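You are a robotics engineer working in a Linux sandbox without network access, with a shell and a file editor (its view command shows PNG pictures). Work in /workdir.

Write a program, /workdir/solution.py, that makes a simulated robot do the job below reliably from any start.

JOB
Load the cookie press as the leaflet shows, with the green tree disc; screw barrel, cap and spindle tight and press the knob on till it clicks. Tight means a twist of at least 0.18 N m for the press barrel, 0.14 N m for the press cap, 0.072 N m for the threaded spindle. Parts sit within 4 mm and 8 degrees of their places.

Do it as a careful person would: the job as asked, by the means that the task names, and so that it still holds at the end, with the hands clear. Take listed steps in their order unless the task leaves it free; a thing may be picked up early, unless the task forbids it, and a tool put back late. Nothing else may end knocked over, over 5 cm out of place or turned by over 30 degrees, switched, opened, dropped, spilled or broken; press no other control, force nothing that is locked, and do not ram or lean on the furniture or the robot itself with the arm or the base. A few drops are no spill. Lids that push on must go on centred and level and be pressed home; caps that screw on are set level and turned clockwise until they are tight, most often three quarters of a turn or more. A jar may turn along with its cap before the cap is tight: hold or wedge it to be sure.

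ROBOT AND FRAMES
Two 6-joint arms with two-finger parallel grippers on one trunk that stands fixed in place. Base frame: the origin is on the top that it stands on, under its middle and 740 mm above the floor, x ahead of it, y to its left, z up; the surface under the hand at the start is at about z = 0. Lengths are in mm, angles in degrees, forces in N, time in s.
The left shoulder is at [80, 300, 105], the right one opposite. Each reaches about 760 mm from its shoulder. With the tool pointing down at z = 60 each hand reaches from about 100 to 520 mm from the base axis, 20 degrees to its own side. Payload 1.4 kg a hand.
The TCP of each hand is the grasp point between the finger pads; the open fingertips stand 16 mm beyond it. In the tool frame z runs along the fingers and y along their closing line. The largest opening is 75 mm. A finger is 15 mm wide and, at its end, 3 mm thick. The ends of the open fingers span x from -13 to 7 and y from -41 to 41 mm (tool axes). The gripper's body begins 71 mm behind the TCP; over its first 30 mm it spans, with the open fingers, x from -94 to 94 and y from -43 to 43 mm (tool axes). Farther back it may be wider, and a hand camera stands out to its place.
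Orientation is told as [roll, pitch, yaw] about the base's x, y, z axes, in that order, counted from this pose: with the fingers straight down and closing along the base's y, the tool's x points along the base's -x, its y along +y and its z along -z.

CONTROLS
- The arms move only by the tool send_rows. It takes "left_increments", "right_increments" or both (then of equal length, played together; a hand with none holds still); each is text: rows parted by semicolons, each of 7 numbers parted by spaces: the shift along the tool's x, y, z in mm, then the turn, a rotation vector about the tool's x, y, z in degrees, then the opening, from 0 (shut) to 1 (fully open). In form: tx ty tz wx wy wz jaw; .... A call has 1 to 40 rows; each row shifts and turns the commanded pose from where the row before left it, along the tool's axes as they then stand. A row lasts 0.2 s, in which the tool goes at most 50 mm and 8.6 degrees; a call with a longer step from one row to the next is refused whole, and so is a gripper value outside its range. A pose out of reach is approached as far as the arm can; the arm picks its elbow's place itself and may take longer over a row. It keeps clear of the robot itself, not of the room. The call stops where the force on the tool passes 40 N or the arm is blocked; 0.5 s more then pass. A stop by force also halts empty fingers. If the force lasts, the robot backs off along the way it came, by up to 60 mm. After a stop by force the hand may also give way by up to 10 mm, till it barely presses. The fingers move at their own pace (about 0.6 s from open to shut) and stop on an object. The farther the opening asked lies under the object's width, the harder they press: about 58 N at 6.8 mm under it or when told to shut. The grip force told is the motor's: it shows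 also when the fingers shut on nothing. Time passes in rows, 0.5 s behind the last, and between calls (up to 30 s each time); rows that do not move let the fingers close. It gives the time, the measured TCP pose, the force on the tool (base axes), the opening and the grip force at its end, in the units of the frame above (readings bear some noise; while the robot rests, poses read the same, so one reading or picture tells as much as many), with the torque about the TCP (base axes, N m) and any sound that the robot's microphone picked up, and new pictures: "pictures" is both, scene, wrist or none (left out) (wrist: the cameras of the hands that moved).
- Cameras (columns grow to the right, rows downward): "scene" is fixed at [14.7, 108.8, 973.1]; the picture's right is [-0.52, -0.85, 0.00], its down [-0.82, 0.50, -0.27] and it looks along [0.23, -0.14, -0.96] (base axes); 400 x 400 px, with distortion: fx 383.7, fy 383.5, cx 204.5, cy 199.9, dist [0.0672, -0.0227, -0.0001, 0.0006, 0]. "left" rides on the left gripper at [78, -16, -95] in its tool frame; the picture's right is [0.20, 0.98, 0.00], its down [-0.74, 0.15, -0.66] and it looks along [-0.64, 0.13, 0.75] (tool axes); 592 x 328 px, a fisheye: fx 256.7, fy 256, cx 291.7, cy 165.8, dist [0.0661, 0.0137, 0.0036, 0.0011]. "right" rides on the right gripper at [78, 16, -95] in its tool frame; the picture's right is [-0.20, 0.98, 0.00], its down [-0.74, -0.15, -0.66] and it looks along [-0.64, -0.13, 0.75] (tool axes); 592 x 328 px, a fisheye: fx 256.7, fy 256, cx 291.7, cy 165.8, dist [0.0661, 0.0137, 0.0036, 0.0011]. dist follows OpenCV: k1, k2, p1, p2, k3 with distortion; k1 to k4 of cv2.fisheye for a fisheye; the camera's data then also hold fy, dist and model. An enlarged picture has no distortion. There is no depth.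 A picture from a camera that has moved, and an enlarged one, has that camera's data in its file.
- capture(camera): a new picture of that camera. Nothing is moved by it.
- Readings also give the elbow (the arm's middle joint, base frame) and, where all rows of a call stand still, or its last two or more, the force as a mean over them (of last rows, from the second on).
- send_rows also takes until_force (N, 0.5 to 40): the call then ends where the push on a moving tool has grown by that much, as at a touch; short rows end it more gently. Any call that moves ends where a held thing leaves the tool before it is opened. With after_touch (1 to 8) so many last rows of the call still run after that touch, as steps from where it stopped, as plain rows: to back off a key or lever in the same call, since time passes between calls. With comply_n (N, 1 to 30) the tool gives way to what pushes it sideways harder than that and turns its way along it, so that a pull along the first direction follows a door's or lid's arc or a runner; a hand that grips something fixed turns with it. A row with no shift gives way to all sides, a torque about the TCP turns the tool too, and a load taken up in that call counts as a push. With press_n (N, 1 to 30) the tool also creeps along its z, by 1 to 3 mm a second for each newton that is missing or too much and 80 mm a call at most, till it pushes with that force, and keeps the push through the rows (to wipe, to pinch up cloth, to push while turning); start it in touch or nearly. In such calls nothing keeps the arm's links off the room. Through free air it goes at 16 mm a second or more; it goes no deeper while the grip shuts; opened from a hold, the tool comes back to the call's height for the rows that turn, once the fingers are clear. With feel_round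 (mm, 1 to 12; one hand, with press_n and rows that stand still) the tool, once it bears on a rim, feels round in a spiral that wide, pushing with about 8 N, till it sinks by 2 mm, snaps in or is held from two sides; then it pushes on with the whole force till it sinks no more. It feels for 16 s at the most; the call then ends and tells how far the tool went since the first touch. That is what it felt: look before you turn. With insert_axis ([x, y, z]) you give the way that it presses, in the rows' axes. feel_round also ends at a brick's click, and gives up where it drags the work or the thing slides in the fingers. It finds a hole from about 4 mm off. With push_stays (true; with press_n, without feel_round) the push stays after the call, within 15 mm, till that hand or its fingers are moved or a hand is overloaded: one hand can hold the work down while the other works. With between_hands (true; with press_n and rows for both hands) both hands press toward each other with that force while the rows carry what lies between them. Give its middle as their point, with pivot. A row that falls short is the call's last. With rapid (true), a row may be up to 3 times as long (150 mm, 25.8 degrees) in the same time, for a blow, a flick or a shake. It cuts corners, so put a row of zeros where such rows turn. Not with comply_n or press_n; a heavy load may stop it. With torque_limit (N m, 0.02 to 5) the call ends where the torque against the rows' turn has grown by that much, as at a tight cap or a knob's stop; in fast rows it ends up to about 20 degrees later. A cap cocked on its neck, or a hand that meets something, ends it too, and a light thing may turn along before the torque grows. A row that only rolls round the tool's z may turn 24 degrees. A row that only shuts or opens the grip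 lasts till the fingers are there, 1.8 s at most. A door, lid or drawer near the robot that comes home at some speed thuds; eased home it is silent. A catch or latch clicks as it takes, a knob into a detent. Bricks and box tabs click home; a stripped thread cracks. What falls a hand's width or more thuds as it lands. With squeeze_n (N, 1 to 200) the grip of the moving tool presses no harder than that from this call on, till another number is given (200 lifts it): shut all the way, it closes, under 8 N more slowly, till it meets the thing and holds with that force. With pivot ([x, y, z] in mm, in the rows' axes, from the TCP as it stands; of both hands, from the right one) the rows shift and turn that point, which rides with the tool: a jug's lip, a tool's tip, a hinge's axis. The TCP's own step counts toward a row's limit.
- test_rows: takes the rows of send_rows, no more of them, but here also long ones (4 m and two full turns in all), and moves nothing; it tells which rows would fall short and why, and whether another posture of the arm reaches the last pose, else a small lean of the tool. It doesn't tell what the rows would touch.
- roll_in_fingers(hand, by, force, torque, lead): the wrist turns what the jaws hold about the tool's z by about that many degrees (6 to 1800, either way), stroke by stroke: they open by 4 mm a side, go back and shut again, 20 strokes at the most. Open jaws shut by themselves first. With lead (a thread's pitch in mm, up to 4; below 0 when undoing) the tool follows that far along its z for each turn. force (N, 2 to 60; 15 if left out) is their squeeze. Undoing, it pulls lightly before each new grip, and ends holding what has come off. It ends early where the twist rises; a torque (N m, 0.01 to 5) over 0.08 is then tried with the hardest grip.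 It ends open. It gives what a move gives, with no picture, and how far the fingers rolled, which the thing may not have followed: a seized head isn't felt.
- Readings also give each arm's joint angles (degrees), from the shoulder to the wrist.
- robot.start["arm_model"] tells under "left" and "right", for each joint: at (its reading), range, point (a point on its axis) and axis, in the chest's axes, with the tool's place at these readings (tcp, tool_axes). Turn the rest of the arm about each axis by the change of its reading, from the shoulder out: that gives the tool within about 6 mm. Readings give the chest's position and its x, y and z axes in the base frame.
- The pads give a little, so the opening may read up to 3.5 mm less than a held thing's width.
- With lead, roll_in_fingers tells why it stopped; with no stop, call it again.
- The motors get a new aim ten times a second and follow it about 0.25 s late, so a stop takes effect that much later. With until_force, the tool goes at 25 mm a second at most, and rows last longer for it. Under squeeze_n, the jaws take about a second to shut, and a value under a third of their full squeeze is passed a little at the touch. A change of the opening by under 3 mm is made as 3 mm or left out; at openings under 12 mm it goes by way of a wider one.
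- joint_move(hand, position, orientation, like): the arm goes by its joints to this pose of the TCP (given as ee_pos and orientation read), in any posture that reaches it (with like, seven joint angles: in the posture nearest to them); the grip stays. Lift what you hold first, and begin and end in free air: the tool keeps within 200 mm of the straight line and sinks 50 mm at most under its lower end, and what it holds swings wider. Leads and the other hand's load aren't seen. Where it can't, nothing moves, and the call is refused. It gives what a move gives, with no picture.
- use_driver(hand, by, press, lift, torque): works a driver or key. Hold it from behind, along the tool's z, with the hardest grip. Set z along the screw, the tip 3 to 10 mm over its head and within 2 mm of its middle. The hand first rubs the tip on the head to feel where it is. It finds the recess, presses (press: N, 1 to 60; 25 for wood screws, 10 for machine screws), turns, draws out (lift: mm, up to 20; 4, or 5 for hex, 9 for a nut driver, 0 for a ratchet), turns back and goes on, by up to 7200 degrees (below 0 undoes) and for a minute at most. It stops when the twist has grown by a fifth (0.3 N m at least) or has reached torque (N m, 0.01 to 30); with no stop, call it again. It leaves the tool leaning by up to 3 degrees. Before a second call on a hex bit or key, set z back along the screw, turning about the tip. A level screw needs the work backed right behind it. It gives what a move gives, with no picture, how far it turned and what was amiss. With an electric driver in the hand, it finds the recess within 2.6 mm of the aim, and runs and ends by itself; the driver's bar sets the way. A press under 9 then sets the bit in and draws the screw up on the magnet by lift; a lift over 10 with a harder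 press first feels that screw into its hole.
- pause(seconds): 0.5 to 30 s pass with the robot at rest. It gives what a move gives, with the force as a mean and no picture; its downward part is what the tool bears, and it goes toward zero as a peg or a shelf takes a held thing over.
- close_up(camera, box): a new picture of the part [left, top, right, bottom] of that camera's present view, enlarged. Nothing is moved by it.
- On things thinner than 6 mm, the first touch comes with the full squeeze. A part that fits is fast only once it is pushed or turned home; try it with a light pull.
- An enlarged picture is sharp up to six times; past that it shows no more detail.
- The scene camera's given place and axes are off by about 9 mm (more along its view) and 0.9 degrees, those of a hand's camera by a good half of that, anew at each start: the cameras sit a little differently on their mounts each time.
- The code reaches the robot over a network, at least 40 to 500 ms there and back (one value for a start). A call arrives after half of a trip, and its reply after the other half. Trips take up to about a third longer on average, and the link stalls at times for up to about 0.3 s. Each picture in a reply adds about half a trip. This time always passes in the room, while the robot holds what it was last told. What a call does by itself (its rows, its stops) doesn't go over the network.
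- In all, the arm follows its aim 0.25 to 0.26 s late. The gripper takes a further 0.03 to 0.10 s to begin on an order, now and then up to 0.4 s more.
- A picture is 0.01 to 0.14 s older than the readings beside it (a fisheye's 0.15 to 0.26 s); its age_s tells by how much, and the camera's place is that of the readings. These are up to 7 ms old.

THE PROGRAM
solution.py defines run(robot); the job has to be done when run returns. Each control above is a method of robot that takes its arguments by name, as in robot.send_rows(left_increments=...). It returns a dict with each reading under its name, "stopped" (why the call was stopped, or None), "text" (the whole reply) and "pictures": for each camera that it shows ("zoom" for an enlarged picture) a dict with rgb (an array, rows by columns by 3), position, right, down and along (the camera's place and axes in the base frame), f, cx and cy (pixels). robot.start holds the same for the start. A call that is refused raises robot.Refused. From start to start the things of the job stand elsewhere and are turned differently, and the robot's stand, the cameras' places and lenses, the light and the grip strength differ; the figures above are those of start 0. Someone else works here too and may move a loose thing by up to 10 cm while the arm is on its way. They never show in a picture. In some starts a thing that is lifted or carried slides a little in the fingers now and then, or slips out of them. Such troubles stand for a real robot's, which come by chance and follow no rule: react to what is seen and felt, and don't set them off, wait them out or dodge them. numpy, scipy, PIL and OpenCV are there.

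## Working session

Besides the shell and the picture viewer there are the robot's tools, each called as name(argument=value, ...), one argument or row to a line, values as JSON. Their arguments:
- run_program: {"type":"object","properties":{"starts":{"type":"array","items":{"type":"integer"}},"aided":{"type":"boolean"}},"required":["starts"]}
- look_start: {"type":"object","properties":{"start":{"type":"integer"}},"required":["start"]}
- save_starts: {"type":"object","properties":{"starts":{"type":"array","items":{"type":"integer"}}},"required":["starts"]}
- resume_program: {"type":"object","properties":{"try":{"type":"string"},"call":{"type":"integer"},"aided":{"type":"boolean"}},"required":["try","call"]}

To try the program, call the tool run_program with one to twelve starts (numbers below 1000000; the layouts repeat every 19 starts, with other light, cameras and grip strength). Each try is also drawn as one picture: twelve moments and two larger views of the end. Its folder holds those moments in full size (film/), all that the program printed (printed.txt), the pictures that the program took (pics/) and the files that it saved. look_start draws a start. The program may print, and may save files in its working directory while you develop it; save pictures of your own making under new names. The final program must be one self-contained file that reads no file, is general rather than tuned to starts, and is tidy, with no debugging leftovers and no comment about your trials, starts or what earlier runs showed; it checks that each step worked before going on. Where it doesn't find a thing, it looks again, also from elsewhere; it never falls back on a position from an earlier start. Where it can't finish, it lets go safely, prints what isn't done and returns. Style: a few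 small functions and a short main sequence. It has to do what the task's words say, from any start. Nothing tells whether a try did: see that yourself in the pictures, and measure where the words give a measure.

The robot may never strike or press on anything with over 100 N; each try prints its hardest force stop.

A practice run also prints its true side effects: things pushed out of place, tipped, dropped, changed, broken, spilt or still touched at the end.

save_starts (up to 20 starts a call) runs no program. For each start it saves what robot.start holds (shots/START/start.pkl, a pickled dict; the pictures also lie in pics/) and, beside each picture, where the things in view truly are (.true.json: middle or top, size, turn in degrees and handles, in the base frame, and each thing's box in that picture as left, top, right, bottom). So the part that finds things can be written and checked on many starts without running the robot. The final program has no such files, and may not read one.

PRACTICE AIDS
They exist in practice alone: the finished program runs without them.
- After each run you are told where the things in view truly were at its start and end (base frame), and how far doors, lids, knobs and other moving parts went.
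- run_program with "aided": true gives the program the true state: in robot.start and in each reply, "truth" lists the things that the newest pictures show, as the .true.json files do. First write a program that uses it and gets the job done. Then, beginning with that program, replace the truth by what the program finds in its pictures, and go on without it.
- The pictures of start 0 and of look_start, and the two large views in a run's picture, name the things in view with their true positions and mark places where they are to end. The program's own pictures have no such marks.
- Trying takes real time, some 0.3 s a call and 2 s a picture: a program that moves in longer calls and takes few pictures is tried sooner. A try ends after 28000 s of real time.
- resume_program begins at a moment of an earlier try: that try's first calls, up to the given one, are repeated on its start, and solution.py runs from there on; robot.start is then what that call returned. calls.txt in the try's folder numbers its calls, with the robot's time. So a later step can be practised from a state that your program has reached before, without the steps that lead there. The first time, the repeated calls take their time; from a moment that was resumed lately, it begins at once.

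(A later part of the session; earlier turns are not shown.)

```bash
cd /workdir; cat src/a_geom.py src/a_parts.py src/b_cam.py src/c_calib.py
```

```text
"""Loads a cookie press with two arms, as its leaflet shows.

The hand cameras first calibrate the arms and survey the table. Every part is round, so its
place is found by fitting its turned outline to the edges in a picture. Lengths are in mm,
angles in degrees, poses are 4 x 4 matrices in the base frame.
"""
import itertools
from collections import namedtuple
from functools import cached_property

import cv2
import numpy as np
from scipy import ndimage
from scipy.spatial.distance import cdist
from scipy.spatial.transform import Rotation

X, Y, UP = np.eye(3)
HANGING = np.diag([-1.0, 1.0, -1.0])    # the tool's axes with the fingers straight down
YAWS = np.arange(-180, 180, 6.0)


class Trouble(Exception):
    """A step did not work."""


class Missing(Trouble):
    """A thing is not where it was last seen."""

    def __init__(self, name):
        super().__init__(f"the {name} is not where it should be")
        self.name = name


class Slipped(Missing):
    """A thing has left the fingers."""


# ---------------------------------------------------------------- geometry

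def norm(v):
    return np.linalg.norm(v, axis=-1)


def unit(v):
    return v / (norm(v)[..., None] + 1e-12)


def turn(vector):
    matrix = Rotation.from_rotvec(np.reshape(vector, (-1, 3)), degrees=True).as_matrix()
    return matrix.reshape(np.shape(vector) + (3,))


def turn_of(matrix):
    return Rotation.from_matrix(matrix.reshape(-1, 3, 3)).as_rotvec(degrees=True).reshape(matrix.shape[:-1])


def angle(a, b):
    return np.degrees(np.arctan2(norm(np.cross(a, b)), np.sum(a * b, -1)))


def pose(point=(0, 0, 0), axes=np.eye(3)):
    point = np.asarray(point, float)
    out = np.zeros(np.broadcast_shapes(point.shape[:-1], axes.shape[:-2]) + (4, 4))
    out[..., :3, :3], out[..., :3, 3], out[..., 3, 3] = axes, point, 1
    return out


def carry(frame, points):
    """Points given in a frame, told in the frame that it stands in."""
    return points @ np.swapaxes(frame[..., :3, :3], -1, -2) + (
        frame[:3, 3] if frame.ndim == 2 else frame[..., None, :3, 3])


def swing(point, vector):
    """The motion that turns by a rotation vector about a point."""
    axes = turn(vector)
    return pose(point - axes @ point, axes)


def lifted(frame, by):
    return pose(np.multiply.outer(by, UP)) @ frame


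def backed(tool, by):
    return tool @ pose(-by * UP)


def spun(frame, yaws):
    return frame @ pose(axes=turn(np.multiply.outer(yaws, UP)))


def across(axis):
    """Two directions square to an axis and to each other."""
    u = unit(np.cross(Y if abs(axis[1]) < 0.9 else UP, axis))
    return u, np.cross(axis, u)


def grid(*ranges):
    """All combinations of values, as one array for each range."""
    return np.reshape(np.meshgrid(*ranges), (len(ranges), -1))


def facing(yaw, pitch=0.0, lean=0.0):
    """Tool axes: the fingers point down, then out by pitch and aside by lean, toward yaw."""
    outer = np.multiply.outer
    return turn(outer(yaw, UP)) @ turn(outer(lean, X)) @ turn(outer(pitch, -Y)) @ HANGING


class Linkage:
    """An arm's kinematics, for many postures at once."""
    JOINTS = [0, 1, 3, 4, 5, 6]

    def __init__(self, model, chest):
        self.home, self.limits, points, axes = (
            np.array(model[key])[self.JOINTS] for key in ("at", "range", "point", "axis"))
        self.points, self.axes = points + chest, unit(axes)
        self.tool = pose(np.add(model["tcp"], chest), turn(turn_of(np.array(model["tool_axes"]).T)))

    def forward(self, q):
        """The tool's pose, and a point on each joint's axis with its direction."""
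        frame, points, axes = np.eye(4), [], []
        for j in range(6):
            frame = frame @ swing(self.points[j], (q[..., j, None] - self.home[j]) * self.axes[j])
            axes.append(frame[..., :3, :3] @ self.axes[j])
            points.append(frame[..., :3, :3] @ self.points[j] + frame[..., :3, 3])
        return frame @ self.tool, np.stack(points, -2), np.stack(axes, -2)

    def inverse(self, goal):
        """Joint angles for tool poses, and how many degrees they keep from the joints' ends."""
        q = np.zeros(goal.shape[:-2] + (6,)) + self.home
        wrist = goal[..., :3, :] @ np.linalg.solve(self.tool, np.append(self.points[5], 1))
        out = wrist - self.points[0]
        heading = np.degrees(np.arctan2(out[..., 1], out[..., 0]))
        q[..., 0] = heading * self.axes[0, 2]
        side = turn(heading[..., None] * UP) @ Y
        roll = np.arctan2(np.sum(goal[..., :3, 0] * side, -1), np.sum(goal[..., :3, 1] * side, -1))
        q[..., 5] = -np.degrees(roll) * self.axes[5, 2]
        for _ in range(25):
            tool, points, axes = self.forward(q)
            twist = turn_of(goal[..., :3, :3] @ np.swapaxes(tool[..., :3, :3], -1, -2))
            miss = np.concatenate([goal[..., :3, 3] - tool[..., :3, 3], 3 * twist], -1)
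            if norm(miss).max() < 0.01:
                break
            lever = np.radians(np.cross(axes, tool[..., None, :3, 3] - points))
            slope = np.concatenate([lever, 3 * axes], -1)
            step = np.linalg.solve(slope @ np.swapaxes(slope, -1, -2) + 0.02 * np.eye(6),
                                   slope @ miss[..., None])[..., 0]
            q = q + step * 20 / np.maximum(20, norm(step))[..., None]
        room = np.minimum(q - self.limits[:, 0], self.limits[:, 1] - q).min(-1)
        return q, np.where(norm(miss) < 0.5, room, -90.0)


# ---------------------------------------------------------------- parts

# Half sections as (radius, height) corners, counterclockwise.
SECTIONS = {
    "ring": [(20.4, 0), (27.6, 0), (27.6, 22), (25.3, 22), (24, 20.8), (24, 10), (18.7, 10)],
    "disc": [(0, 0), (23.4, 0), (23.4, 2.4), (0, 2.4)],
    "barrel": [(21, 0), (22.6, 0), (23.4, 1.5), (22.6, 9), (22.6, 96), (23.4, 103.5), (22.6, 105), (21.8, 105),
               (21, 104.2)],
    "dough": [(0, 0), (17.3, 0), (19.3, 2), (19.3, 77), (17.3, 79), (0, 79)],
    "piston": [(0, 0), (18.9, 0), (20.35, 1.5), (20.35, 13), (9.5, 13), (9.5, 23), (6.7, 23), (5.7, 22),
               (5.7, 8), (0, 8)],
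    "cap": [(24, 0), (27.7, 0), (27.7, 14), (25.6, 16), (11, 17), (11, 26), (6.6, 26), (5.4, 24.9),
            (5.4, 12), (24, 12)],
    "spindle": [(0, 0), (4.7, 0), (4.7, 82), (10.9, 82), (10.9, 96), (4, 96), (4, 107), (2.8, 108), (0, 108)],
    "knob": [(0, 0), (19, 0), (22, 3), (22, 15), (16, 21), (0, 21)],
}


# The heights of each part's foot in the finished press and where it rests when it is put in, the
# height of the rim that it has to pass, the gap over that rim at which it is lined up, and how far
# off the vertical it is best seen in the press.
Place = namedtuple("Place", "seat rest rim hover slant")
PLACES = {
    "disc": Place(10, 10, 22, 6, 20), "barrel": Place(12.4, 17.4, 22, 5, 50), "dough": Place(12.4, 12.4, 117, 6, 20),
    "piston": Place(91.4, 91.4, 117, 7, 25), "cap": Place(106, 110.5, 117, 12, 50),
    "spindle": Place(112, 128, 132, 4, 55), "knob": Place(207.5, 209.5, 220, 6, 55),
}
INNER = ("disc", "dough", "piston")


class Part:
    """A turned body. Its frame stands at the middle of its foot, with z along its axis."""
    GRAIN, BORDER = 0.25, 4

    def __init__(self, name, section=None, frame=None):
        self.name, self.frame = name, frame
        self.level = 0.0            # the height of its foot in the press
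        self.dent = np.zeros(3)     # along which of its directions a grip squashes it, and by what share
        self.section = np.array(SECTIONS[name.split()[-1]] if section is None else section, float)
        self.radius, self.height = self.section.max(0)
        self.limit = np.array([self.radius, self.height + self.BORDER]) + self.BORDER
        solid = np.zeros((self.limit / self.GRAIN).astype(int)[::-1] + 2, np.uint8)
        cv2.fillPoly(solid, [np.rint((self.section + [0, self.BORDER]) / self.GRAIN).astype(np.int32)], 1)
        self.field = (ndimage.distance_transform_edt(1 - solid) - ndimage.distance_transform_edt(solid)) * self.GRAIN

    @property
    def axis(self):
        return self.frame[:3, 2]

    def at(self, height):
        return self.frame[:3, 3] + height * self.axis

    @property
    def middle(self):
        return self.at(self.height / 2)

    @property
    def centre(self):
        return self.frame @ pose(self.height / 2 * UP)

    @property
    def end_for_end(self):
        return pose(self.height * UP, turn(180 * X))

    def reverse(self):
        self.frame = self.frame @ self.end_for_end

    def circle(self, radius, height):
        """Points round the axis, for one radius or many."""
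        return carry(self.frame, np.multiply.outer(radius, turn(YAWS[:, None] * UP) @ X) + height * UP)

    def gap(self, points):
        """How far points lie outside of the body."""
        offset = points - self.frame[:3, 3]
        height = offset @ self.axis
        radius = np.sqrt(np.abs(np.einsum("...i,...i", offset, offset) - height ** 2))
        r, h = np.minimum(radius, self.limit[0]), np.clip(height + self.BORDER, 0, self.limit[1])
        near = self.field[(h / self.GRAIN + 0.5).astype(int), (r / self.GRAIN + 0.5).astype(int)]
        return near + np.hypot(radius - r, height + self.BORDER - h)

    def edges(self, eye, spacing):
        """Points on the creases and on the outline as seen from the eye, with the edges' directions."""
        eye = carry(np.linalg.inv(self.frame), eye)
        points, directions = [], []
        for (r, h), (r2, h2) in zip(self.section, np.roll(self.section, -1, 0)):
            around = np.linspace(0, 2 * np.pi, int(2 * np.pi * r / spacing), endpoint=False)
            out = np.c_[np.cos(around), np.sin(around), 0 * around]
            points.append(r * out + h * UP)
            directions.append(np.cross(UP, out))
            if h == h2 or r + r2 == 0:
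                continue
            grazing = (r + (eye[2] - h) * (r2 - r) / (h2 - h)) / norm(eye[:2])
            share = np.linspace(0, 1, int(abs(h2 - h) / spacing) + 2)[1:-1, None]
            for side in (-1, 1) if abs(grazing) < 1 else ():
                around = np.arctan2(eye[1], eye[0]) + side * np.arccos(grazing)
                out = np.array([np.cos(around), np.sin(around), 0])
                along = (r2 - r) * out + (h2 - h) * UP
                points.append(r * out + h * UP + share * along)
                directions.append(unit(along) + 0 * share)
        return carry(self.frame, np.concatenate(points)), np.concatenate(directions) @ self.frame[:3, :3].T

    def hides(self, points, eye):
        """Which points the body hides from the eye."""
        toward, walked = unit(eye - points), np.full(len(points), 0.5)
        hidden = np.zeros(len(points), bool)
        for _ in range(40):
            gap = self.gap(points + walked[:, None] * toward)
            hidden |= gap < -0.4
            walked = np.minimum(walked + np.maximum(0.6 * gap, 0.2 + 0.15 * walked.clip(0, 8)), norm(eye - points))
        return hidden


def standing(point, axis=UP):
    """A frame at a point, with z along an axis."""
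    return pose(point, np.column_stack([*across(axis), axis]))


def outline(parts):
    return np.concatenate([part.edges(part.middle + [300, 200, 100], 6)[0] for part in parts])


# ---------------------------------------------------------------- the hand

# A finger's cuts: the tool's z, from x, to x, and the thickness.
FINGER = np.array([(15.5, 0, 7, 3), (0, -13, 7, 6), (-25, -33, 7, 13), (-45, -56, 6, 21), (-59, -84, 5, 26),
                   (-71, -86, 4, 26)])


def finger_corners(width):
    """The corners of both fingers' cuts at an opening, in the tool's frame."""
    return np.array([[[(x, side * (width / 2 + y), z) for x in (back, front) for y in (0, thick)]
                      for z, back, front, thick in FINGER] for side in (-1, 1)])


def hand_balls(width, side):
    """Balls that cover the hand, as x, y, z and radius in the tool's frame."""
    balls = []
    for z in (14, 9, 3, -4, -12, -22, -33, -45, -57, -66):
        back, front, thick = (np.interp(-z, -FINGER[:, 0], FINGER[:, k]) for k in (1, 2, 3))
        radius = thick / 2
        for x in np.linspace(back + radius, front - radius, int((front - back) / (thick + 4)) + 2):
            balls += [(x, sign * (width / 2 + radius), z, radius) for sign in (-1, 1)]
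    balls += [(x, y, -87, 17) for x in (-79, -55, -31, -7) for y in (-36, -12, 12, 36)]
    balls += [(-44, 0, z, 36) for z in (-115, -145)]
    return np.array(balls + [(22, -5 * side, -122, 14), (54, -10 * side, -115, 14), (86, -16 * side, -106, 20)])


# ---------------------------------------------------------------- the table

BOARD, POST, TALLEST = 8, 22, 120       # the heights of the boards, the discs' posts and the loose parts
BOARD_SPAN = 205                        # how far a board may reach from a stand on it


def pillar(name, foot, radius, height):
    return Part(name, [(0, 0), (radius, 0), (radius, height), (0, height)], pose(foot))


class Table:
    """What stands where."""

    def __init__(self):
        self.parts, self.press, self.leaflet = {}, [], None      # press: the parts put together so far
        self.floor = TALLEST        # what the hands stay above
        self.stands = [pillar("post", -999 * UP, 12, POST), pillar("holder", -999 * UP, 14, 36)]
        self.fixtures = [pillar("pole", (0, 0, 0), 25, 500), pillar("pole's foot", (0, 0, 0), 55, 25),
                         pillar("left base", (65, 300, 0), 55, 150), pillar("right base", (65, -300, 0), 55, 150)]

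    def seat(self, height):
        return pose(self.press[0].at(0) + np.multiply.outer(height, UP))

    def stack(self, point, height):
        """Stands the press upright, with this height of its axis at a point."""
        for part in self.press:
            part.frame = pose(point + (part.level - height) * UP)

    def add(self, part, level):
        part.level, part.frame = level, self.seat(level)
        self.press.append(part)

    def around(self, part):
        return [thing for thing in self.things([part]) if norm(thing.middle - part.middle) < 150]

    def things(self, but=()):
        return [thing for thing in (*self.parts.values(), *self.stands, *self.fixtures) if thing not in but]

    def gap(self, points, but=()):
        """How far points keep from the things on the table."""
        gap = np.full(points.shape[:-1], 70.0)
        if self.leaflet is not None:
            frame, half = self.leaflet
            beyond = np.abs((points - frame[:3, 3]) @ frame[:3, :3]) - half
            gap = np.minimum(gap, norm(np.maximum(beyond, 0)) + np.minimum(beyond.max(-1), 0))
        for thing in self.things(but):
            near = norm(points - thing.middle) < np.hypot(thing.radius, thing.height / 2) + 70
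            gap[near] = np.minimum(gap[near], thing.gap(points[near]))
        return gap


# ---------------------------------------------------------------- cameras

def camera_pose(picture):
    return pose(picture["position"], turn(turn_of(np.array([picture[key] for key in ("right", "down", "along")]).T)))


class View:
    """A hand camera's picture with the posture that it was taken in."""

    def __init__(self, arm, picture):
        self.arm, self.q, self.width, self.rgb = arm, arm.q, arm.width, picture["rgb"]
        self.focus = np.array([picture["f"], picture.get("fy", picture["f"])])
        self.centre = np.array([picture["cx"], picture["cy"]])
        self.fisheye = picture["dist"] if picture.get("model") == "fisheye" else None
        self.grain = self.focus[0] / arm.lens["f"] / 2 if self.fisheye is None else 1.0
        self.other = None       # the other arm, if its hand is in view
        self.place()

    def place(self, drift=(0, 0, 0)):
        self.__dict__.pop("fingers", None)
        self.tool = pose(drift) @ self.arm.links.forward(self.q + self.arm.offsets)[0]
        self.frame = self.tool @ self.arm.mount
        self.eye = self.frame[:3, 3]

    def bend(self, off_axis):
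        return np.polyval(np.append(self.fisheye[::-1], 1), off_axis ** 2)

    def project(self, points):
        local = (points - self.eye) @ self.frame[:3, :3]
        side = norm(local[..., :2]) + 1e-9
        off_axis = np.arctan2(side, local[..., 2])
        if self.fisheye is None:
            radius = np.tan(np.minimum(off_axis, 1.5))
        else:
            radius = off_axis * self.bend(off_axis)
        return self.centre + self.focus * local[..., :2] * (radius / side)[..., None]

    def rays(self, pixels):
        """Directions of sight in the camera's own axes."""
        flat = (pixels - self.centre) / self.focus
        radius = norm(flat)[..., None]
        off_axis = np.arctan(radius)
        if self.fisheye is not None:
            for _ in range(12):
                off_axis = radius / self.bend(off_axis)
        return np.concatenate([unit(flat) * np.sin(off_axis), np.cos(off_axis)], -1)

    def inside(self, pixels, border=2):
        return np.all((pixels > border) & (pixels < np.array(self.rgb.shape[1::-1]) - 1 - border), -1)

    @cached_property
    def fingers(self):
        """The pixels that the fingers cover."""
        mask = np.zeros(self.rgb.shape[:2], np.uint8)
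        fingers = list(carry(self.tool, finger_corners(self.width + 1.5)))
        if self.other:
            both = carry(self.other.tool, finger_corners(self.other.width))
            fingers.append(min(both, key=lambda cuts: norm(cuts[0, 0] - self.eye)))
        for cuts in self.project(np.array(fingers)):
            for lower, upper in zip(cuts, cuts[1:]):
                corners = np.concatenate([lower, upper]).clip(-9000, 9000)
                cv2.fillConvexPoly(mask, cv2.convexHull(corners.astype(np.int32)), 1)
        return ndimage.distance_transform_edt(1 - mask) < 0.012 * self.focus[0] if mask.any() else mask > 0

    def clear(self, pixels):
        """Which pixels lie in the picture and beside the fingers."""
        inside = self.inside(pixels)
        columns, rows = np.moveaxis(np.where(inside[..., None], pixels + 0.5, 0).astype(int), -1, 0)
        return inside & ~self.fingers[rows, columns]

    @cached_property
    def tones(self):
        """Brightness and two hues, on scales that shade and colour cast only shift."""
        red, green, blue = np.moveaxis(np.log(self.rgb + np.float32(12)), -1, 0)
        return np.stack([(red + green + blue) / 3, 1.5 * (red - green), 1.2 * (green - blue)], -1)

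    def slopes(self, blur):
        """The tones' steps to the right and downward, at a blur in pixels."""
        smooth = cv2.GaussianBlur(self.tones, (0, 0), blur) * np.float32(2.5 * blur / 8)
        return cv2.Sobel(smooth, -1, 1, 0), cv2.Sobel(smooth, -1, 0, 1)


# ---------------------------------------------------------------- calibration

FINGERTIPS = np.array([[5.3, -38.6, 15.0], [5.3, 38.6, 15.0]])     # open, in the tool's frame


def matched_rays(views):
    """For pairs of views, the rays to the features that both show."""
    sift, matcher = cv2.SIFT_create(900, contrastThreshold=0.015), cv2.BFMatcher()
    features = []
    for view in views:
        points, looks = sift.detectAndCompute(cv2.cvtColor(view.rgb, cv2.COLOR_RGB2GRAY), None)
        features.append((view.rays(np.array([p.pt for p in points]) - 0.25), looks))
    for i, j in itertools.combinations(range(len(views)), 2):
        pairs = [(m.queryIdx, m.trainIdx) for m, rival in matcher.knnMatch(features[i][1], features[j][1], k=2)
                 if m.distance < 0.72 * rival.distance]
        pairs = np.array(pairs, int).reshape(-1, 2)
        a, b = features[i][0][pairs[:, 0]], features[j][0][pairs[:, 1]]
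        moved = angle(a, b) > 1
        if moved.sum() >= 15:
            yield i, j, a[moved], b[moved]


def fingertip_rays(views):
    """Rays to the tips of the open fingers, which stay dark and in place while the hand moves."""
    view, zoom = views[0], 4
    grey = np.percentile([v.rgb[..., 0] for v in views], 75, axis=0).astype(np.float32)
    grey = cv2.resize(grey, None, fx=zoom, fy=zoom, interpolation=cv2.INTER_CUBIC)
    rays = []
    for tip in FINGERTIPS:
        end, root = view.project(carry(view.tool, np.array([tip, tip - 15 * UP])))
        corner = ((end - 40) * zoom).astype(int)
        patch = grey[corner[1]:corner[1] + 80 * zoom, corner[0]:corner[0] + 80 * zoom]
        dark = patch < (np.percentile(patch, 4) + np.median(patch)) / 2
        labels = ndimage.label(dark)[0]
        finger = labels == np.bincount(labels[-1][labels[-1] > 0], minlength=1).argmax()
        pixels = (np.argwhere(finger)[:, ::-1] + corner + 0.5) / zoom - 0.5
        reach = pixels @ unit(end - root)
        rays.append(view.rays(pixels[reach > reach.max() - 1.2].mean(0)))
    return np.array(rays)


def calibrate(arms, views):
    """Finds each arm's joint offsets and camera mount, such that all views agree.

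    The unknowns are six offsets and six mount errors an arm, and each view's play in the joints.
    """
    pairs = list(matched_rays(views))
    if len(pairs) < 2 * len(views):
        raise Trouble("the hand cameras show too little to calibrate the arms by")
    tips = [fingertip_rays([v for v in views if v.arm is arm]) for arm in arms]
    mounts = [arm.mount for arm in arms]
    spread = np.concatenate([[1.5, 0.7, 1, 2.5, 2.5, 2.5, 5, 5, 5, 0.5, 0.5, 0.5]] * len(arms)
                            + [[0.12, 0.08, 0.1, 0.2, 0.2, 0.2]] * len(views))
    owner = [arms.index(view.arm) for view in views]
    columns = [np.r_[12 * k:12 * k + 12, 12 * len(arms) + 6 * i + np.arange(6)] for i, k in enumerate(owner)]

    def mount(k, x):
        return pose(mounts[k][:3, 3] + x[..., 6:9], turn(x[..., 9:12]) @ mounts[k][:3, :3])

    def nudged(x):
        return x + 1e-3 * np.eye(len(x) + 1, len(x), -1)

    def add(where, misses, tolerance, weight):
        slope = (misses[1:] - misses[0]) / 1e-3
        weighted = slope * weight / (1 + (misses[0] / tolerance) ** 2) ** 2
        np.add.at(curvature, np.ix_(where, where), weighted @ slope.T)
        np.add.at(gradient, where, weighted @ misses[0])

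    x = np.zeros(len(spread))
    for tolerance in np.r_[np.geomspace(4, 0.2, 12), 0.2, 0.2]:
        curvature, gradient = np.diag(spread ** -2), x / spread ** 2
        frames = []
        for view, k, where in zip(views, owner, columns):
            y = nudged(x[where])
            frames.append(view.arm.links.forward(view.q + y[:, :6] + y[:, 12:])[0] @ mount(k, y))
        for i, j, a, b in pairs:
            one, other = frames[i][np.r_[0:19, [0] * 18]], frames[j][np.r_[[0] * 19, 1:19]]
            base = unit(other[:, None, :3, 3] - one[:, None, :3, 3])
            a, b = a @ np.swapaxes(one[:, :3, :3], 1, 2), b @ np.swapaxes(other[:, :3, :3], 1, 2)
            gap = np.sum(np.cross(a, b) * base, -1) / np.hypot(norm(np.cross(a, base)), norm(np.cross(b, base)))
            add(np.r_[columns[i], columns[j]], np.degrees(gap), tolerance, 0.3 / tolerance ** 2)
        for k, seen in enumerate(tips):
            where = np.arange(12 * k, 12 * k + 12)
            expected = unit(carry(np.linalg.inv(mount(k, nudged(x[where]))), FINGERTIPS))
            add(where, np.degrees(expected - seen).reshape(13, -1), 10 * tolerance, 40)
        x -= np.linalg.solve(curvature, gradient)
    for k, arm in enumerate(arms):
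        arm.offsets, arm.mount = x[12 * k:12 * k + 6], mount(k, x[12 * k:12 * k + 12])
    for i, view in enumerate(views):
        view.q = view.q + x[columns[i][12:]]
        view.place()
```

```bash
cd /workdir; cat src/d_arm.py src/e_fit.py src/f_find.py
```

```text
# ---------------------------------------------------------------- arms

STIFFNESS = np.array([350, 350, 350, 10, 10, 10])           # of the joints, N m a radian
FRICTION = np.array([0.07, 0.23, 0.19, 0.4, 0.48, 0.52])    # how far a moving joint trails its motor
WOBBLE = np.outer(np.repeat([*np.geomspace(2, 0.5, 12) * (-1) ** np.arange(12), 0], 2), FRICTION)
OPEN, FOREARM = 75, 45      # the widest opening, and the forearm's radius


class Arm:
    """One arm. Its poses are true ones: the joint offsets are taken off on the way to the motors."""

    def __init__(self, robot, name, table):
        self.robot, self.name, self.table, self.side = robot, name, table, 1 if name == "left" else -1
        self.links = Linkage(robot.start["arm_model"][name], np.array(robot.start["chest position"]))
        self.offsets, self.lead = np.zeros((2, 6))
        self.opening, self.parked, self.clicked = OPEN, False, False
        self.load = self.hold = None        # the held part and its frame in the tool's
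        self.grasp = self.source = None     # the grip's width on it, and its frame where it was taken
        self.shun = None                    # balls round the other arm, while that is close by
        self.read(robot.start)
        self.order, self.goal, self.lens = self.reading, self.q, robot.start["pictures"][name]
        self.mount = self.told_mount = np.linalg.inv(self.reading) @ camera_pose(self.lens)

    def read(self, reply):
        def value(key):
            return np.array(reply[f"{self.name}_{key}"])
        axes = Rotation.from_euler("xyz", value("orientation"), degrees=True).as_matrix() @ HANGING
        self.reply, self.width, self.moment = reply, float(value("grip_width")), value("moment")
        self.force = value("mean force" if f"{self.name}_mean force" in reply else "force")
        self.note(pose(value("ee_pos"), axes))

    def note(self, reading):
        self.reading, self.q = reading, self.links.inverse(reading)[0]
        self.tool = self.links.forward(self.q + self.offsets)[0]
        if self.load:
            self.load.frame = self.tool @ self.hold

    @property
    def aim(self):
        """Where the tool is meant to be."""
        return self.links.forward(self.goal + self.offsets)[0]

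    @property
    def span(self):
        """The opening that the fingers need room for."""
        return max(self.width, self.opening)

    def joints(self, goals):
        """The motor angles for true poses, and their room to the joints' ends."""
        q, room = self.links.inverse(goals)
        q = q - self.offsets
        ends = np.minimum(q - self.links.limits[:, 0], self.links.limits[:, 1] - q).min(-1)
        return q, np.where(room > -90, ends, room)

    def rows(self, postures):
        """The rows that lead through motor angles, each with the pose that it orders."""
        for order in self.links.forward(np.clip(postures, *(self.links.limits + [1, -1]).T))[0]:
            pieces = 2
            while pieces > 1:
                step = np.linalg.inv(self.order) @ order
                shift, twist = step[:3, 3], turn_of(step[:3, :3])
                pieces = int(max(norm(shift) / 45, norm(twist) / 8)) + 1
                self.order = self.order @ pose(shift / pieces, turn(twist / pieces))
                values = (*shift / pieces, *twist / pieces, self.opening / OPEN)
                yield " ".join(f"{value:.3f}" for value in values), self.order

    def send(self, postures, **options):
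        """Sends motor angles as rows, and sees to it that the arm got there with its load."""
        rows, orders = zip(*self.rows(postures))
        for first in range(0, len(rows), 40):
            self.read(self.robot.send_rows(**{f"{self.name}_increments": ";".join(rows[first:first + 40])}, **options))
            self.clicked |= "snap" in self.reply["text"] or "click" in self.reply["text"]
            short = np.linalg.inv(self.reading) @ orders[first:first + 40][-1]
            far = norm(short[:3, 3]) > 30 or norm(turn_of(short[:3, :3])) > 15
            fault = self.reply["stopped"] or (far and "out of reach" in self.reply["text"] and "out of reach")
            if fault:
                self.order, self.goal, self.lead = self.reading, self.q, np.zeros(6)
            if self.load and self.width < self.grasp - 8:
                lost, self.load = self.load, None
                raise Slipped(lost.name)
            if fault:
                raise Trouble(f"the {self.name} arm was stopped ({fault})")

    def move(self, postures=(), rest=0, push=0.0, **options):
        """Follows postures, leading each joint by what friction and a downward push take from it."""
        postures = list(postures) or [self.goal]
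        postures = np.array(postures + postures[-1:] * rest)
        tool, points, axes = self.links.forward(postures + self.offsets)
        torques = np.cross(axes, tool[:, None, :3, 3] - points) @ -UP * np.reshape(push, (-1, 1)) / 1000
        orders = postures + np.degrees(torques / STIFFNESS)
        for order, posture in zip(orders, postures):
            self.lead = np.where(np.abs(posture - self.goal) > 0.03, FRICTION * np.sign(posture - self.goal), self.lead)
            order += self.lead
            self.goal = posture
        self.send(orders, **options)

    def settle(self, tolerance, tries=2):
        """Closes in on the goal. A dying wobble leaves each joint in the middle of its friction's play."""
        for _ in range(tries):
            miss = self.goal - self.q
            if norm(self.aim[:3, 3] - self.tool[:3, 3]) < tolerance and np.abs(miss).max() < 0.6 * tolerance:
                return
            sag = miss - np.clip(miss, -np.abs(self.lead), np.abs(self.lead))
            self.order = self.links.forward(self.links.inverse(self.order)[0] - 0.7 * sag)[0]
            self.lead = np.zeros(6)
            self.send(self.goal + WOBBLE)

    def paced(self, path, pace):
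        """Postures along path(0..1), no farther apart than pace mm and 6 degrees."""
        tools = self.links.forward(path(np.linspace(0, 1, 13)[:, None]))[0]
        steps = np.linalg.inv(tools[:-1]) @ tools[1:]
        rows = 12 * max(norm(steps[:, :3, 3]).max() / pace, norm(turn_of(steps[:, :3, :3])).max() / 6)
        return path(np.linspace(0, 1, int(rows) + 2)[1:, None])

    def line(self, goal, pace):
        """Postures to a pose, straight in space."""
        start = self.aim
        shift, twist = goal[:3, 3] - start[:3, 3], turn_of(goal[:3, :3] @ start[:3, :3].T)
        return self.paced(
            lambda t: self.joints(pose(start[:3, 3] + t * shift, turn(t * twist) @ start[:3, :3]))[0], pace)

    def gap(self, points, but=()):
        """How far points keep from the things on the table and from the other arm."""
        gap = self.table.gap(points, [self.load, *but])
        if self.shun is None:
            return gap
        apart = cdist(points.reshape(-1, 3), self.shun[:, :3]) - self.shun[:, 3]
        return np.minimum(gap, apart.min(-1).reshape(gap.shape))

    def forearm(self, q):
        joints = self.links.forward(q + self.offsets)[1]
        return np.concatenate([joints[..., 2:, :], (joints[..., 2:5, :] + joints[..., 3:, :]) / 2], -2)

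    def bulk(self):
        """Balls round the forearm and the hand but for its fingers' ends, with room for them to sink."""
        balls = hand_balls(self.span, self.side)
        balls = np.r_[np.c_[carry(self.tool, balls[:, :3]), balls[:, 3]][balls[:, 3] > 9],
                      np.pad(self.forearm(self.q), ((0, 0), (0, 1)), constant_values=FOREARM)]
        return np.r_[balls + [0, 0, 0, 8], balls + [0, 0, -35, 4]]

    def clearance(self, q, width, but=(), ground=None):
        """How far the hand, its load and the forearm keep from everything.

        With a ground under them, the fingers' ends and the load count as needing less room.
        """
        balls = hand_balls(width, self.side)
        if self.load:
            along = np.linspace(0, self.load.height, 6)[:, None, None] * UP
            rim = turn(np.arange(0, 360, 45)[:, None] * UP) @ X * self.load.radius
            balls = np.r_[balls, np.pad(carry(self.hold, (along + rim).reshape(-1, 3)), ((0, 0), (0, 1)))]
        middles = carry(self.links.forward(q + self.offsets)[0], balls[:, :3])
        ends = (balls[:, 2] > -30) & (ground is not None)
        floor = np.where(ends, (ground or 0) - 4, self.table.floor)
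        gaps = np.minimum(self.gap(middles, but), middles[..., 2] - floor) - balls[:, 3]
        return np.minimum(np.where(ends, 2 * gaps + 3, gaps).min(-1), self.gap(self.forearm(q)).min(-1) - FOREARM)

    def ease(self, tools, width, but=(), ground=None):
        """How well the arm can stand at each pose: the least of its room in the joints and to things."""
        q, room = self.joints(tools)
        return np.minimum(room, self.clearance(q, width, but, ground)) + 0.03 * np.minimum(room, 60)

    def route(self, goal):
        """Postures that lead to a pose round everything on the table."""
        end, room = self.joints(goal)
        if room < -2:
            raise Trouble(f"the {self.name} arm can't reach there")
        ends = np.array([self.goal, end])
        share = np.linspace(0, 1, 14)[:, None]
        at_ends = self.clearance(ends, self.span)[:, None] - 2
        spread = np.linspace(0, 1, 1500)[:, None] * [25, 25, 25, 30, 25, 25]
        vias = ends.mean(0) + spread * np.random.default_rng(0).normal(size=spread.shape)
        vias = vias[np.all((vias > self.links.limits[:, 0] + 3) & (vias < self.links.limits[:, 1] - 3), -1)]
        for margin, batch in itertools.product((18, 8), np.array_split(vias, [1, *range(10, len(vias), 40)])):
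            legs = ends[:, None] + share * (batch[:, None, None] - ends[:, None])
            need = np.minimum(margin, at_ends + (2 * margin - 6) * share.T)
            free = np.all(self.clearance(legs, self.span) > need, axis=(1, 2))
            if free.any():
                stops = [ends[0], batch[free.argmax()], ends[1]]
                return np.concatenate([self.paced(lambda t: a + t * (b - a), 30) for a, b in zip(stops, stops[1:])])
        raise Trouble(f"the {self.name} arm finds no free way")

    def travel(self, goal):
        self.parked = False
        self.move(self.route(goal), rest=2)
        self.settle(3)

    def glide(self, goal, pace=8):
        self.move(self.line(goal, pace), rest=2)

    def retreat(self):
        """Backs out along the fingers till they have room to open."""
        ways = np.arange(30, 90, 10)
        tools = pose(-np.outer(ways, self.aim[:3, 2])) @ self.aim
        self.glide(tools[np.argmax(np.minimum(self.ease(tools, OPEN), 16) - ways / 20)])
        self.opening = OPEN

    def jaws(self, opening, rest=2, **options):
        self.opening = min(opening, OPEN)
        self.move(rest=rest, **options)

    def view(self, picture):
        self.note(camera_pose(picture) @ np.linalg.inv(self.told_mount))
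        return View(self, picture)

    def zoom(self, points, margin=12):
        """An enlarged picture of the part of the view that holds these points."""
        pixels = View(self, self.lens).project(points)
        middle, half = (pixels.max(0) + pixels.min(0)) / 2, np.ptp(pixels, axis=0).max() / 2 + margin
        size = np.array(self.lens["rgb"].shape[1::-1])
        half = min(max(half, 45), size.min() / 2)
        middle = np.clip(middle, half, size - half)
        box = [int(v) for v in (*(middle - half), *(middle + half))]
        return self.view(self.robot.close_up(camera=self.name, box=box)["pictures"]["zoom"])


# ---------------------------------------------------------------- fitting parts to pictures

BINS = 81       # offsets at which an edge is looked for
# The least match of each part where an enlarged picture shows it.
SEEN = {"ring": 0.2, "disc": 0.25, "barrel": 0.2, "dough": 0.17, "piston": 0.28, "cap": 0.37, "spindle": 0.28, "knob": 0.3}


def evidence(part, view, others, reach):
    """For each edge point that the view shows: how the picture changes across it, within reach mm.

    Returns the edge strengths by offset, the points, and the directions of the offsets.
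    """
    points, directions = part.edges(view.eye, 2.0)
    seen = view.clear(view.project(points))
    for body in dict.fromkeys([part, *others]):
        if seen.any():
            seen[seen] = ~body.hides(points[seen], view.eye)
    points, directions = points[seen], directions[seen]
    dent = part.frame[:3, :3] @ part.dent
    points = points - np.outer((points - part.at(0)) @ dent, unit(dent))
    pixels, normals = view.project(points), unit(np.cross(directions, view.eye - points))
    if not len(points):
        return np.zeros((0, BINS)), points, normals
    square = unit(view.project(points + directions) - pixels) @ [[0, 1], [-1, 0]]
    scale = np.sum((view.project(points + normals) - pixels) * square, -1)
    spots = pixels[:, None] + (square * scale[:, None])[:, None] * np.linspace(-reach, reach, BINS)[:, None]
    blur = max(np.median(np.abs(scale)) * reach / 16, 0.6 * view.grain)
    gx, gy = (cv2.remap(slope, spots.astype(np.float32), None, cv2.INTER_LINEAR) for slope in view.slopes(blur))
    crossing = norm(gx * square[:, None, :1] + gy * square[:, None, 1:])
    running = norm(gy * square[:, None, :1] - gx * square[:, None, 1:])
    strength = np.maximum(crossing - 1.5 * running, 0) * view.clear(spots)
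    return np.sqrt(strength / (strength + 0.15)), points, normals


def match(parts, views, others, reach):
    """How well the parts' edges meet those in the views, against what lies within reach mm of them."""
    strength = np.concatenate([evidence(part, view, [*parts, *others], reach)[0] for part in parts for view in views])
    middle = strength[:, BINS // 2 - 6:BINS // 2 + 7]
    return np.sum(middle.max(1) - np.median(strength, 1)) / (len(strength) + 25 * len(views))


def fit(parts, views, shift, tilt, pivot, others=(), rounds=(1, 0.5, 0.25, 0.12)):
    """Moves parts, as one body, to where their edges best meet those in the views.

    They may lie off by about shift along and tilt about the pivot's axes.
    """
    spread, random = np.r_[shift * np.ones(3), tilt * np.ones(3)] + 1e-3, np.random.default_rng(0)
    size = max(norm(part.middle - pivot[:3, 3]) + max(part.height / 2, part.radius) for part in parts)
    gone = np.zeros(6)
    for share in rounds:
        scatter = spread * share
        reach = max(2.5 * scatter[:3].max() + np.radians(scatter[3:].max()) * size, 1.5)
        found = [evidence(part, view, [*parts, *others], reach) for part in parts for view in views]
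        strength, points, normals = map(np.concatenate, zip(*found))
        if len(strength) < 20:
            return
        table = np.pad(strength - np.percentile(strength, 30, axis=1, keepdims=True), ((0, 0), (1, 1)))
        levers = np.radians(np.cross(points - pivot[:3, 3], normals))
        slopes = np.c_[normals @ pivot[:3, :3], levers @ pivot[:3, :3]] * (BINS - 1) / 2 / reach
        step, cover = np.zeros(6), np.diag(scatter ** 2)
        for _ in range(8):
            steps = random.multivariate_normal(step, cover, 400, method="eigh")
            bins = np.clip(steps @ slopes.T + (BINS + 2) / 2, 0, BINS + 1).astype(int)
            merit = table[np.arange(len(table)), bins].mean(1)
            best = steps[np.argsort(merit - 0.002 * np.sum(((gone + steps) / spread) ** 2, -1))[-30:]]
            step, cover = best.mean(0), np.cov(best.T) + 0.05 * cover
        gone += step
        motion = pivot @ pose(step[:3], turn(step[3:])) @ np.linalg.inv(pivot)
        pivot = motion @ pivot
        for part in parts:
            part.frame = motion @ part.frame


def sight(parts, view, shift, tilt, pivot, others):
    """Fits parts to an enlarged picture, first close by and then farther off. False if it doesn't show them."""
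    start = [part.frame for part in parts]
    best = (SEEN[parts[0].name], start)
    for scale in (1, 3):
        if scale > 1:
            fit(parts, [view], scale * np.array(shift), scale * np.array(tilt), pivot, others, (1, 0.6, 0.35))
        fit(parts, [view], shift, tilt, parts[0].frame @ np.linalg.inv(start[0]) @ pivot, others)
        merit = match(parts, [view], others, 3) - 0.015 * (scale - 1)
        best = max(best, (merit, [part.frame for part in parts]), key=lambda option: option[0])
        for part, frame in zip(parts, start):
            part.frame = frame
    for part, frame in zip(parts, best[1]):
        part.frame = frame
    return best[1] is not start


# ---------------------------------------------------------------- finding things

# Colours against the table's wood: the mean and the spread of brightness and two hues.
LOOKS = {
    "green": [(-0.4, -1.15, 0.2), (0.3, 0.25, 0.12)],
    "yellow": [(0, -0.5, 0.8), (0.3, 0.15, 0.22)],
    "red": [(-0.5, 1.25, -0.18), (0.3, 0.28, 0.1)],
    "orange": [(-0.8, 0.42, 0.3), (0.35, 0.13, 0.16)],
    "cream": [(0, -0.105, 0.15), (0.3, 0.03, 0.09)],
    "grey": [(-0.3, 0.01, -0.16), (0.45, 0.035, 0.09)],
}
WOOD, PAPER = (0.25, 0.025, 0.06), (0.15, 0.025, 0.05)       # the spreads of the two backgrounds
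COLOURS = {"disc": "green", "cross disc": "yellow", "star disc": "red", "knob": "red", "cap": "orange",
           "ring": "orange", "dough": "cream", "barrel": None, "piston": "grey", "spindle": "grey"}
SPARES = ("cross disc", "star disc")
VOXEL, CORNER, GRID = 4, np.array([80, -480, 2]), (120, 240, 32)
VOXELS = (np.moveaxis(np.indices(GRID), 0, -1) * VOXEL + CORNER).astype(np.float32)
RESTS = [UP, -UP] + [turn(yaw * UP) @ turn(tilt * Y) @ UP for tilt, step in ((45, 45), (90, 15))
                     for yaw in range(0, 360, step)]


def backgrounds(view, table):
    """The pixels that look toward the table's top, and those that look toward the leaflet."""
    rays = view.rays(np.indices(view.rgb.shape[1::-1]).T) @ view.frame[:3, :3].T
    ground = view.eye + rays * (view.eye[2] / np.maximum(-rays[..., 2:], 1e-3))
    frame, half = table.leaflet
    eye, along = carry(np.linalg.inv(frame), view.eye), rays @ frame[:3, :3]
    face = eye + along * ((-half[0] - eye[0]) / np.maximum(along[..., :1], 1e-3))
    paper = np.all(np.abs(face[..., 1:]) < half[1:] + [10, 5], -1) & (carry(frame, face)[..., 2] > 0)
    top = np.all((ground[..., :2] > [20, -600]) & (ground[..., :2] < [600, 600]), -1) & ~paper
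    return top & ~view.fingers, paper & ~view.fingers


def colour_shares(view, top, paper):
    """For each pixel, how likely it has each of the looks."""
    tones = cv2.GaussianBlur(view.tones, (0, 0), 0.8) - np.median(view.tones[top], axis=0)
    tones[..., 1] -= 0.65 * tones[..., 2]

    def odds(mean, spread):
        return np.exp(-np.sum(((tones - mean) / spread) ** 2, -1) / 2) / np.prod(spread)
    rivals = 3 + 3 * odds(0, WOOD)
    if paper.any():
        rivals += 30 * paper * odds(np.median(tones[paper], axis=0), PAPER)
    looks = np.stack([odds(*look) for look in LOOKS.values()], -1)
    return (looks / (looks + rivals[..., None])).astype(np.float32)


def colour_votes(views, table):
    """For each look, in what share of the views each voxel over the table shows it."""
    votes, count = np.zeros((*GRID, len(LOOKS)), np.float32), np.full(GRID, 2, np.float32)
    for view in views:
        (top, paper), pixels = backgrounds(view, table), view.project(VOXELS)
        if top.sum() < 3000:
            continue
        seen = view.inside(pixels)
        columns, rows = np.moveaxis(np.where(seen[..., None], pixels + 0.5, 0).astype(int), -1, 0)
        seen &= (top | paper)[rows, columns]
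        votes[seen] += colour_shares(view, top, paper)[rows[seen], columns[seen]]
        count += seen
    return dict(zip(LOOKS, np.moveaxis(votes / count[..., None], -1, 0)))


def peaks(score, count=4):
    """The best cells of a map of the table, as their scores and places."""
    for _ in range(count):
        cell = np.array(np.unravel_index(score.argmax(), score.shape))
        yield score.max(), np.append(CORNER[:2] + cell * VOXEL, 0)
        score[tuple(slice(max(k - 8, 0), k + 9) for k in cell)] = -1


def coloured_places(part, votes):
    """Likely ways for a part to rest on the table: with its colour within it, and none of it around."""
    part.frame = pose(-part.height / 2 * UP)
    cloud = np.random.default_rng(0).uniform(-1, 1, (30000, 3)) * (np.array([part.radius] * 2 + [part.height / 2]) + 12)
    gap = part.gap(cloud)
    inner, outer = cloud[gap < 0][:150], cloud[(gap > 5) & (gap < 12)][:150]
    layers = np.pad(np.moveaxis(votes, 2, 0), ((0, 0), (20, 20), (20, 20)))

    def mean(points):
        cells = np.rint((points - CORNER * UP) / VOXEL).astype(int) + [20, 20, 0]
        cells = cells[(cells[:, 2] >= 0) & (cells[:, 2] < GRID[2])]
        return sum(layers[z, x:x + GRID[0], y:y + GRID[1]] for x, y, z in cells) / len(cells)

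    for axis, floor in itertools.product(RESTS, (4, POST) if part.height < 5 else (6,)):
        frame = standing((0, 0, 0), axis)
        frame = lifted(frame, floor - carry(frame, inner)[:, 2].min())
        for score, place in peaks(mean(carry(frame, inner)) - mean(carry(frame, outer))):
            yield score * (1.5 if axis[2] == 1 else 1), pose(place) @ frame @ part.frame


def lying_places(part, views):
    """Likely places of a lying tube, which mirrors the table: each edge votes for the axis it would outline."""
    votes, levels = np.zeros((2, 2, 24, *GRID[:2])), (part.radius, part.radius + BOARD)
    for view in views:
        gx, gy = (slope[..., 0] for slope in view.slopes(1.0))
        edge = cv2.Canny((1000 * gx).astype(np.int16), (1000 * gy).astype(np.int16), 50, 100, L2gradient=True) > 0
        edge &= ~view.fingers
        pixels = np.argwhere(edge)[:, ::-1]
        rays, beside = (view.rays(p) @ view.frame[:3, :3].T for p in (pixels, pixels + unit(np.c_[gy[edge], -gx[edge]])))
        normals = unit(np.cross(rays, beside))
        yaws = np.degrees(np.arctan2(normals[:, 0], -normals[:, 1])) % 180
        normals *= np.sign(np.sum(normals * np.cross(turn(yaws[:, None] * UP) @ X, rays), -1))[:, None]
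        for k, side in np.ndindex(2, 2):
            start = view.eye + (2 * side - 1) * part.radius * normals
            far = (start[:, 2] - levels[k]) / np.maximum(-rays[:, 2], 1e-3)
            cells = ((start + rays * far[:, None] - CORNER)[:, :2] / VOXEL + 0.5)
            votes[k, side] += np.histogramdd(np.c_[yaws / 7.5, cells], [np.arange(n + 1) for n in votes.shape[2:]])[0]
    votes = ndimage.gaussian_filter1d(np.sqrt(votes), 0.6, 2, mode="wrap")
    cells = np.moveaxis(np.indices((33, 33)) - 16, 0, -1) * VOXEL
    for k, j in np.ndindex(2, 24):
        axis = turn(7.5 * (j + 0.5) * UP) @ X
        off = cells @ np.cross(UP, axis)[:2]
        line = (np.abs(cells @ axis[:2]) < part.height / 2) * (np.exp(-off ** 2 / 12) - 0.35 * np.exp(-off ** 2 / 100))
        for score, place in peaks(np.minimum(*(cv2.filter2D(side, -1, line) for side in votes[k, :, j]))):
            yield score, standing(place + levels[k] * UP - part.height / 2 * axis, axis)


def best_views(part, views, count=8):
    def worth(view):
        return view.clear(view.project(outline([part]))).mean() / norm(view.eye - part.middle)
    return sorted(views, key=worth)[-count:]


def find(table, part, views, votes):
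    """Stands a part where it best fits the views, and tells how well it does."""
    if part.name == "barrel":
        places, shift = lying_places(part, views), (2.5, 2.5, 10)
    else:
        votes = votes[COLOURS[part.name]].copy()
        votes[votes > 0.05] *= table.gap(VOXELS[votes > 0.05], table.stands) > 2
        if part.name in SPARES:
            votes *= norm(VOXELS - table.stands[0].middle) < 120
        places, shift = coloured_places(part, votes), (5, 5, 3)
    tried, options = [], [(0, -1, part.frame)]
    for score, part.frame in sorted(places, key=lambda place: -place[0]):
        if len(tried) == 10 or (tried and score < 0.6 * options[1][1]):
            break
        if table.gap(part.middle[None], table.stands) > 8 and not any(
                norm(middle - part.middle) < 25 and abs(axis @ part.axis) > 0.8 for middle, axis in tried):
            tried.append((part.middle, part.axis))
            near = best_views(part, views)
            fit([part], near, shift, (3, 3, 0), part.centre, rounds=(1, 0.5))
            fit([part], near, 2, (8, 8, 0), part.centre, rounds=(1, 0.5, 0.25))
            options.append((match([part], near, [], 6), score, part.frame))
    merit, _, part.frame = max(options, key=lambda option: option[0] * option[1])
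    return merit


def find_leaflet(views):
    """The box round the leaflet, from the features that lie in its leaning plane."""
    points = []
    for i, j, a, b in matched_rays(views):
        a, b, base = a @ views[i].frame[:3, :3].T, b @ views[j].frame[:3, :3].T, views[j].eye - views[i].eye
        square = np.cross(a, b)
        good = (np.abs(unit(square) @ base) < 2) & (norm(square) > 0.15)
        points.append((views[i].eye + a * (np.sum(np.cross(base, b) * square, -1) / norm(square) ** 2)[:, None])[good])
    points = np.concatenate(points)
    points = points[np.all((points > [250, -500, 15]) & (points < [750, 500, 300]), -1)]
    trios = points[np.random.default_rng(0).integers(len(points), size=(500, 3))]
    normals = unit(np.cross(trios[:, 1] - trios[:, 0], trios[:, 2] - trios[:, 0]))
    near = np.abs(points @ normals.T - np.sum(normals * trios[:, 0], -1)) < 5
    points = points[near[:, (near.sum(0) * (np.abs(normals[:, 0]) > 0.5)).argmax()]]
    normal = np.linalg.svd(points - points.mean(0), full_matrices=False)[2][2]
    back = normal * np.sign(normal[0])
    side = unit(np.cross(UP, back))
    frame = pose(points.mean(0), np.column_stack([back, side, np.cross(back, side)]))
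    ends = np.percentile((points - points.mean(0)) @ side, [0.5, 99.5])
    half = np.array([40, np.ptp(ends) / 2 + 25, 160])
    return frame @ pose([half[0] - 2, ends.mean(), half[2] - 10 - frame[2, 3] / frame[2, 2]]), half
```

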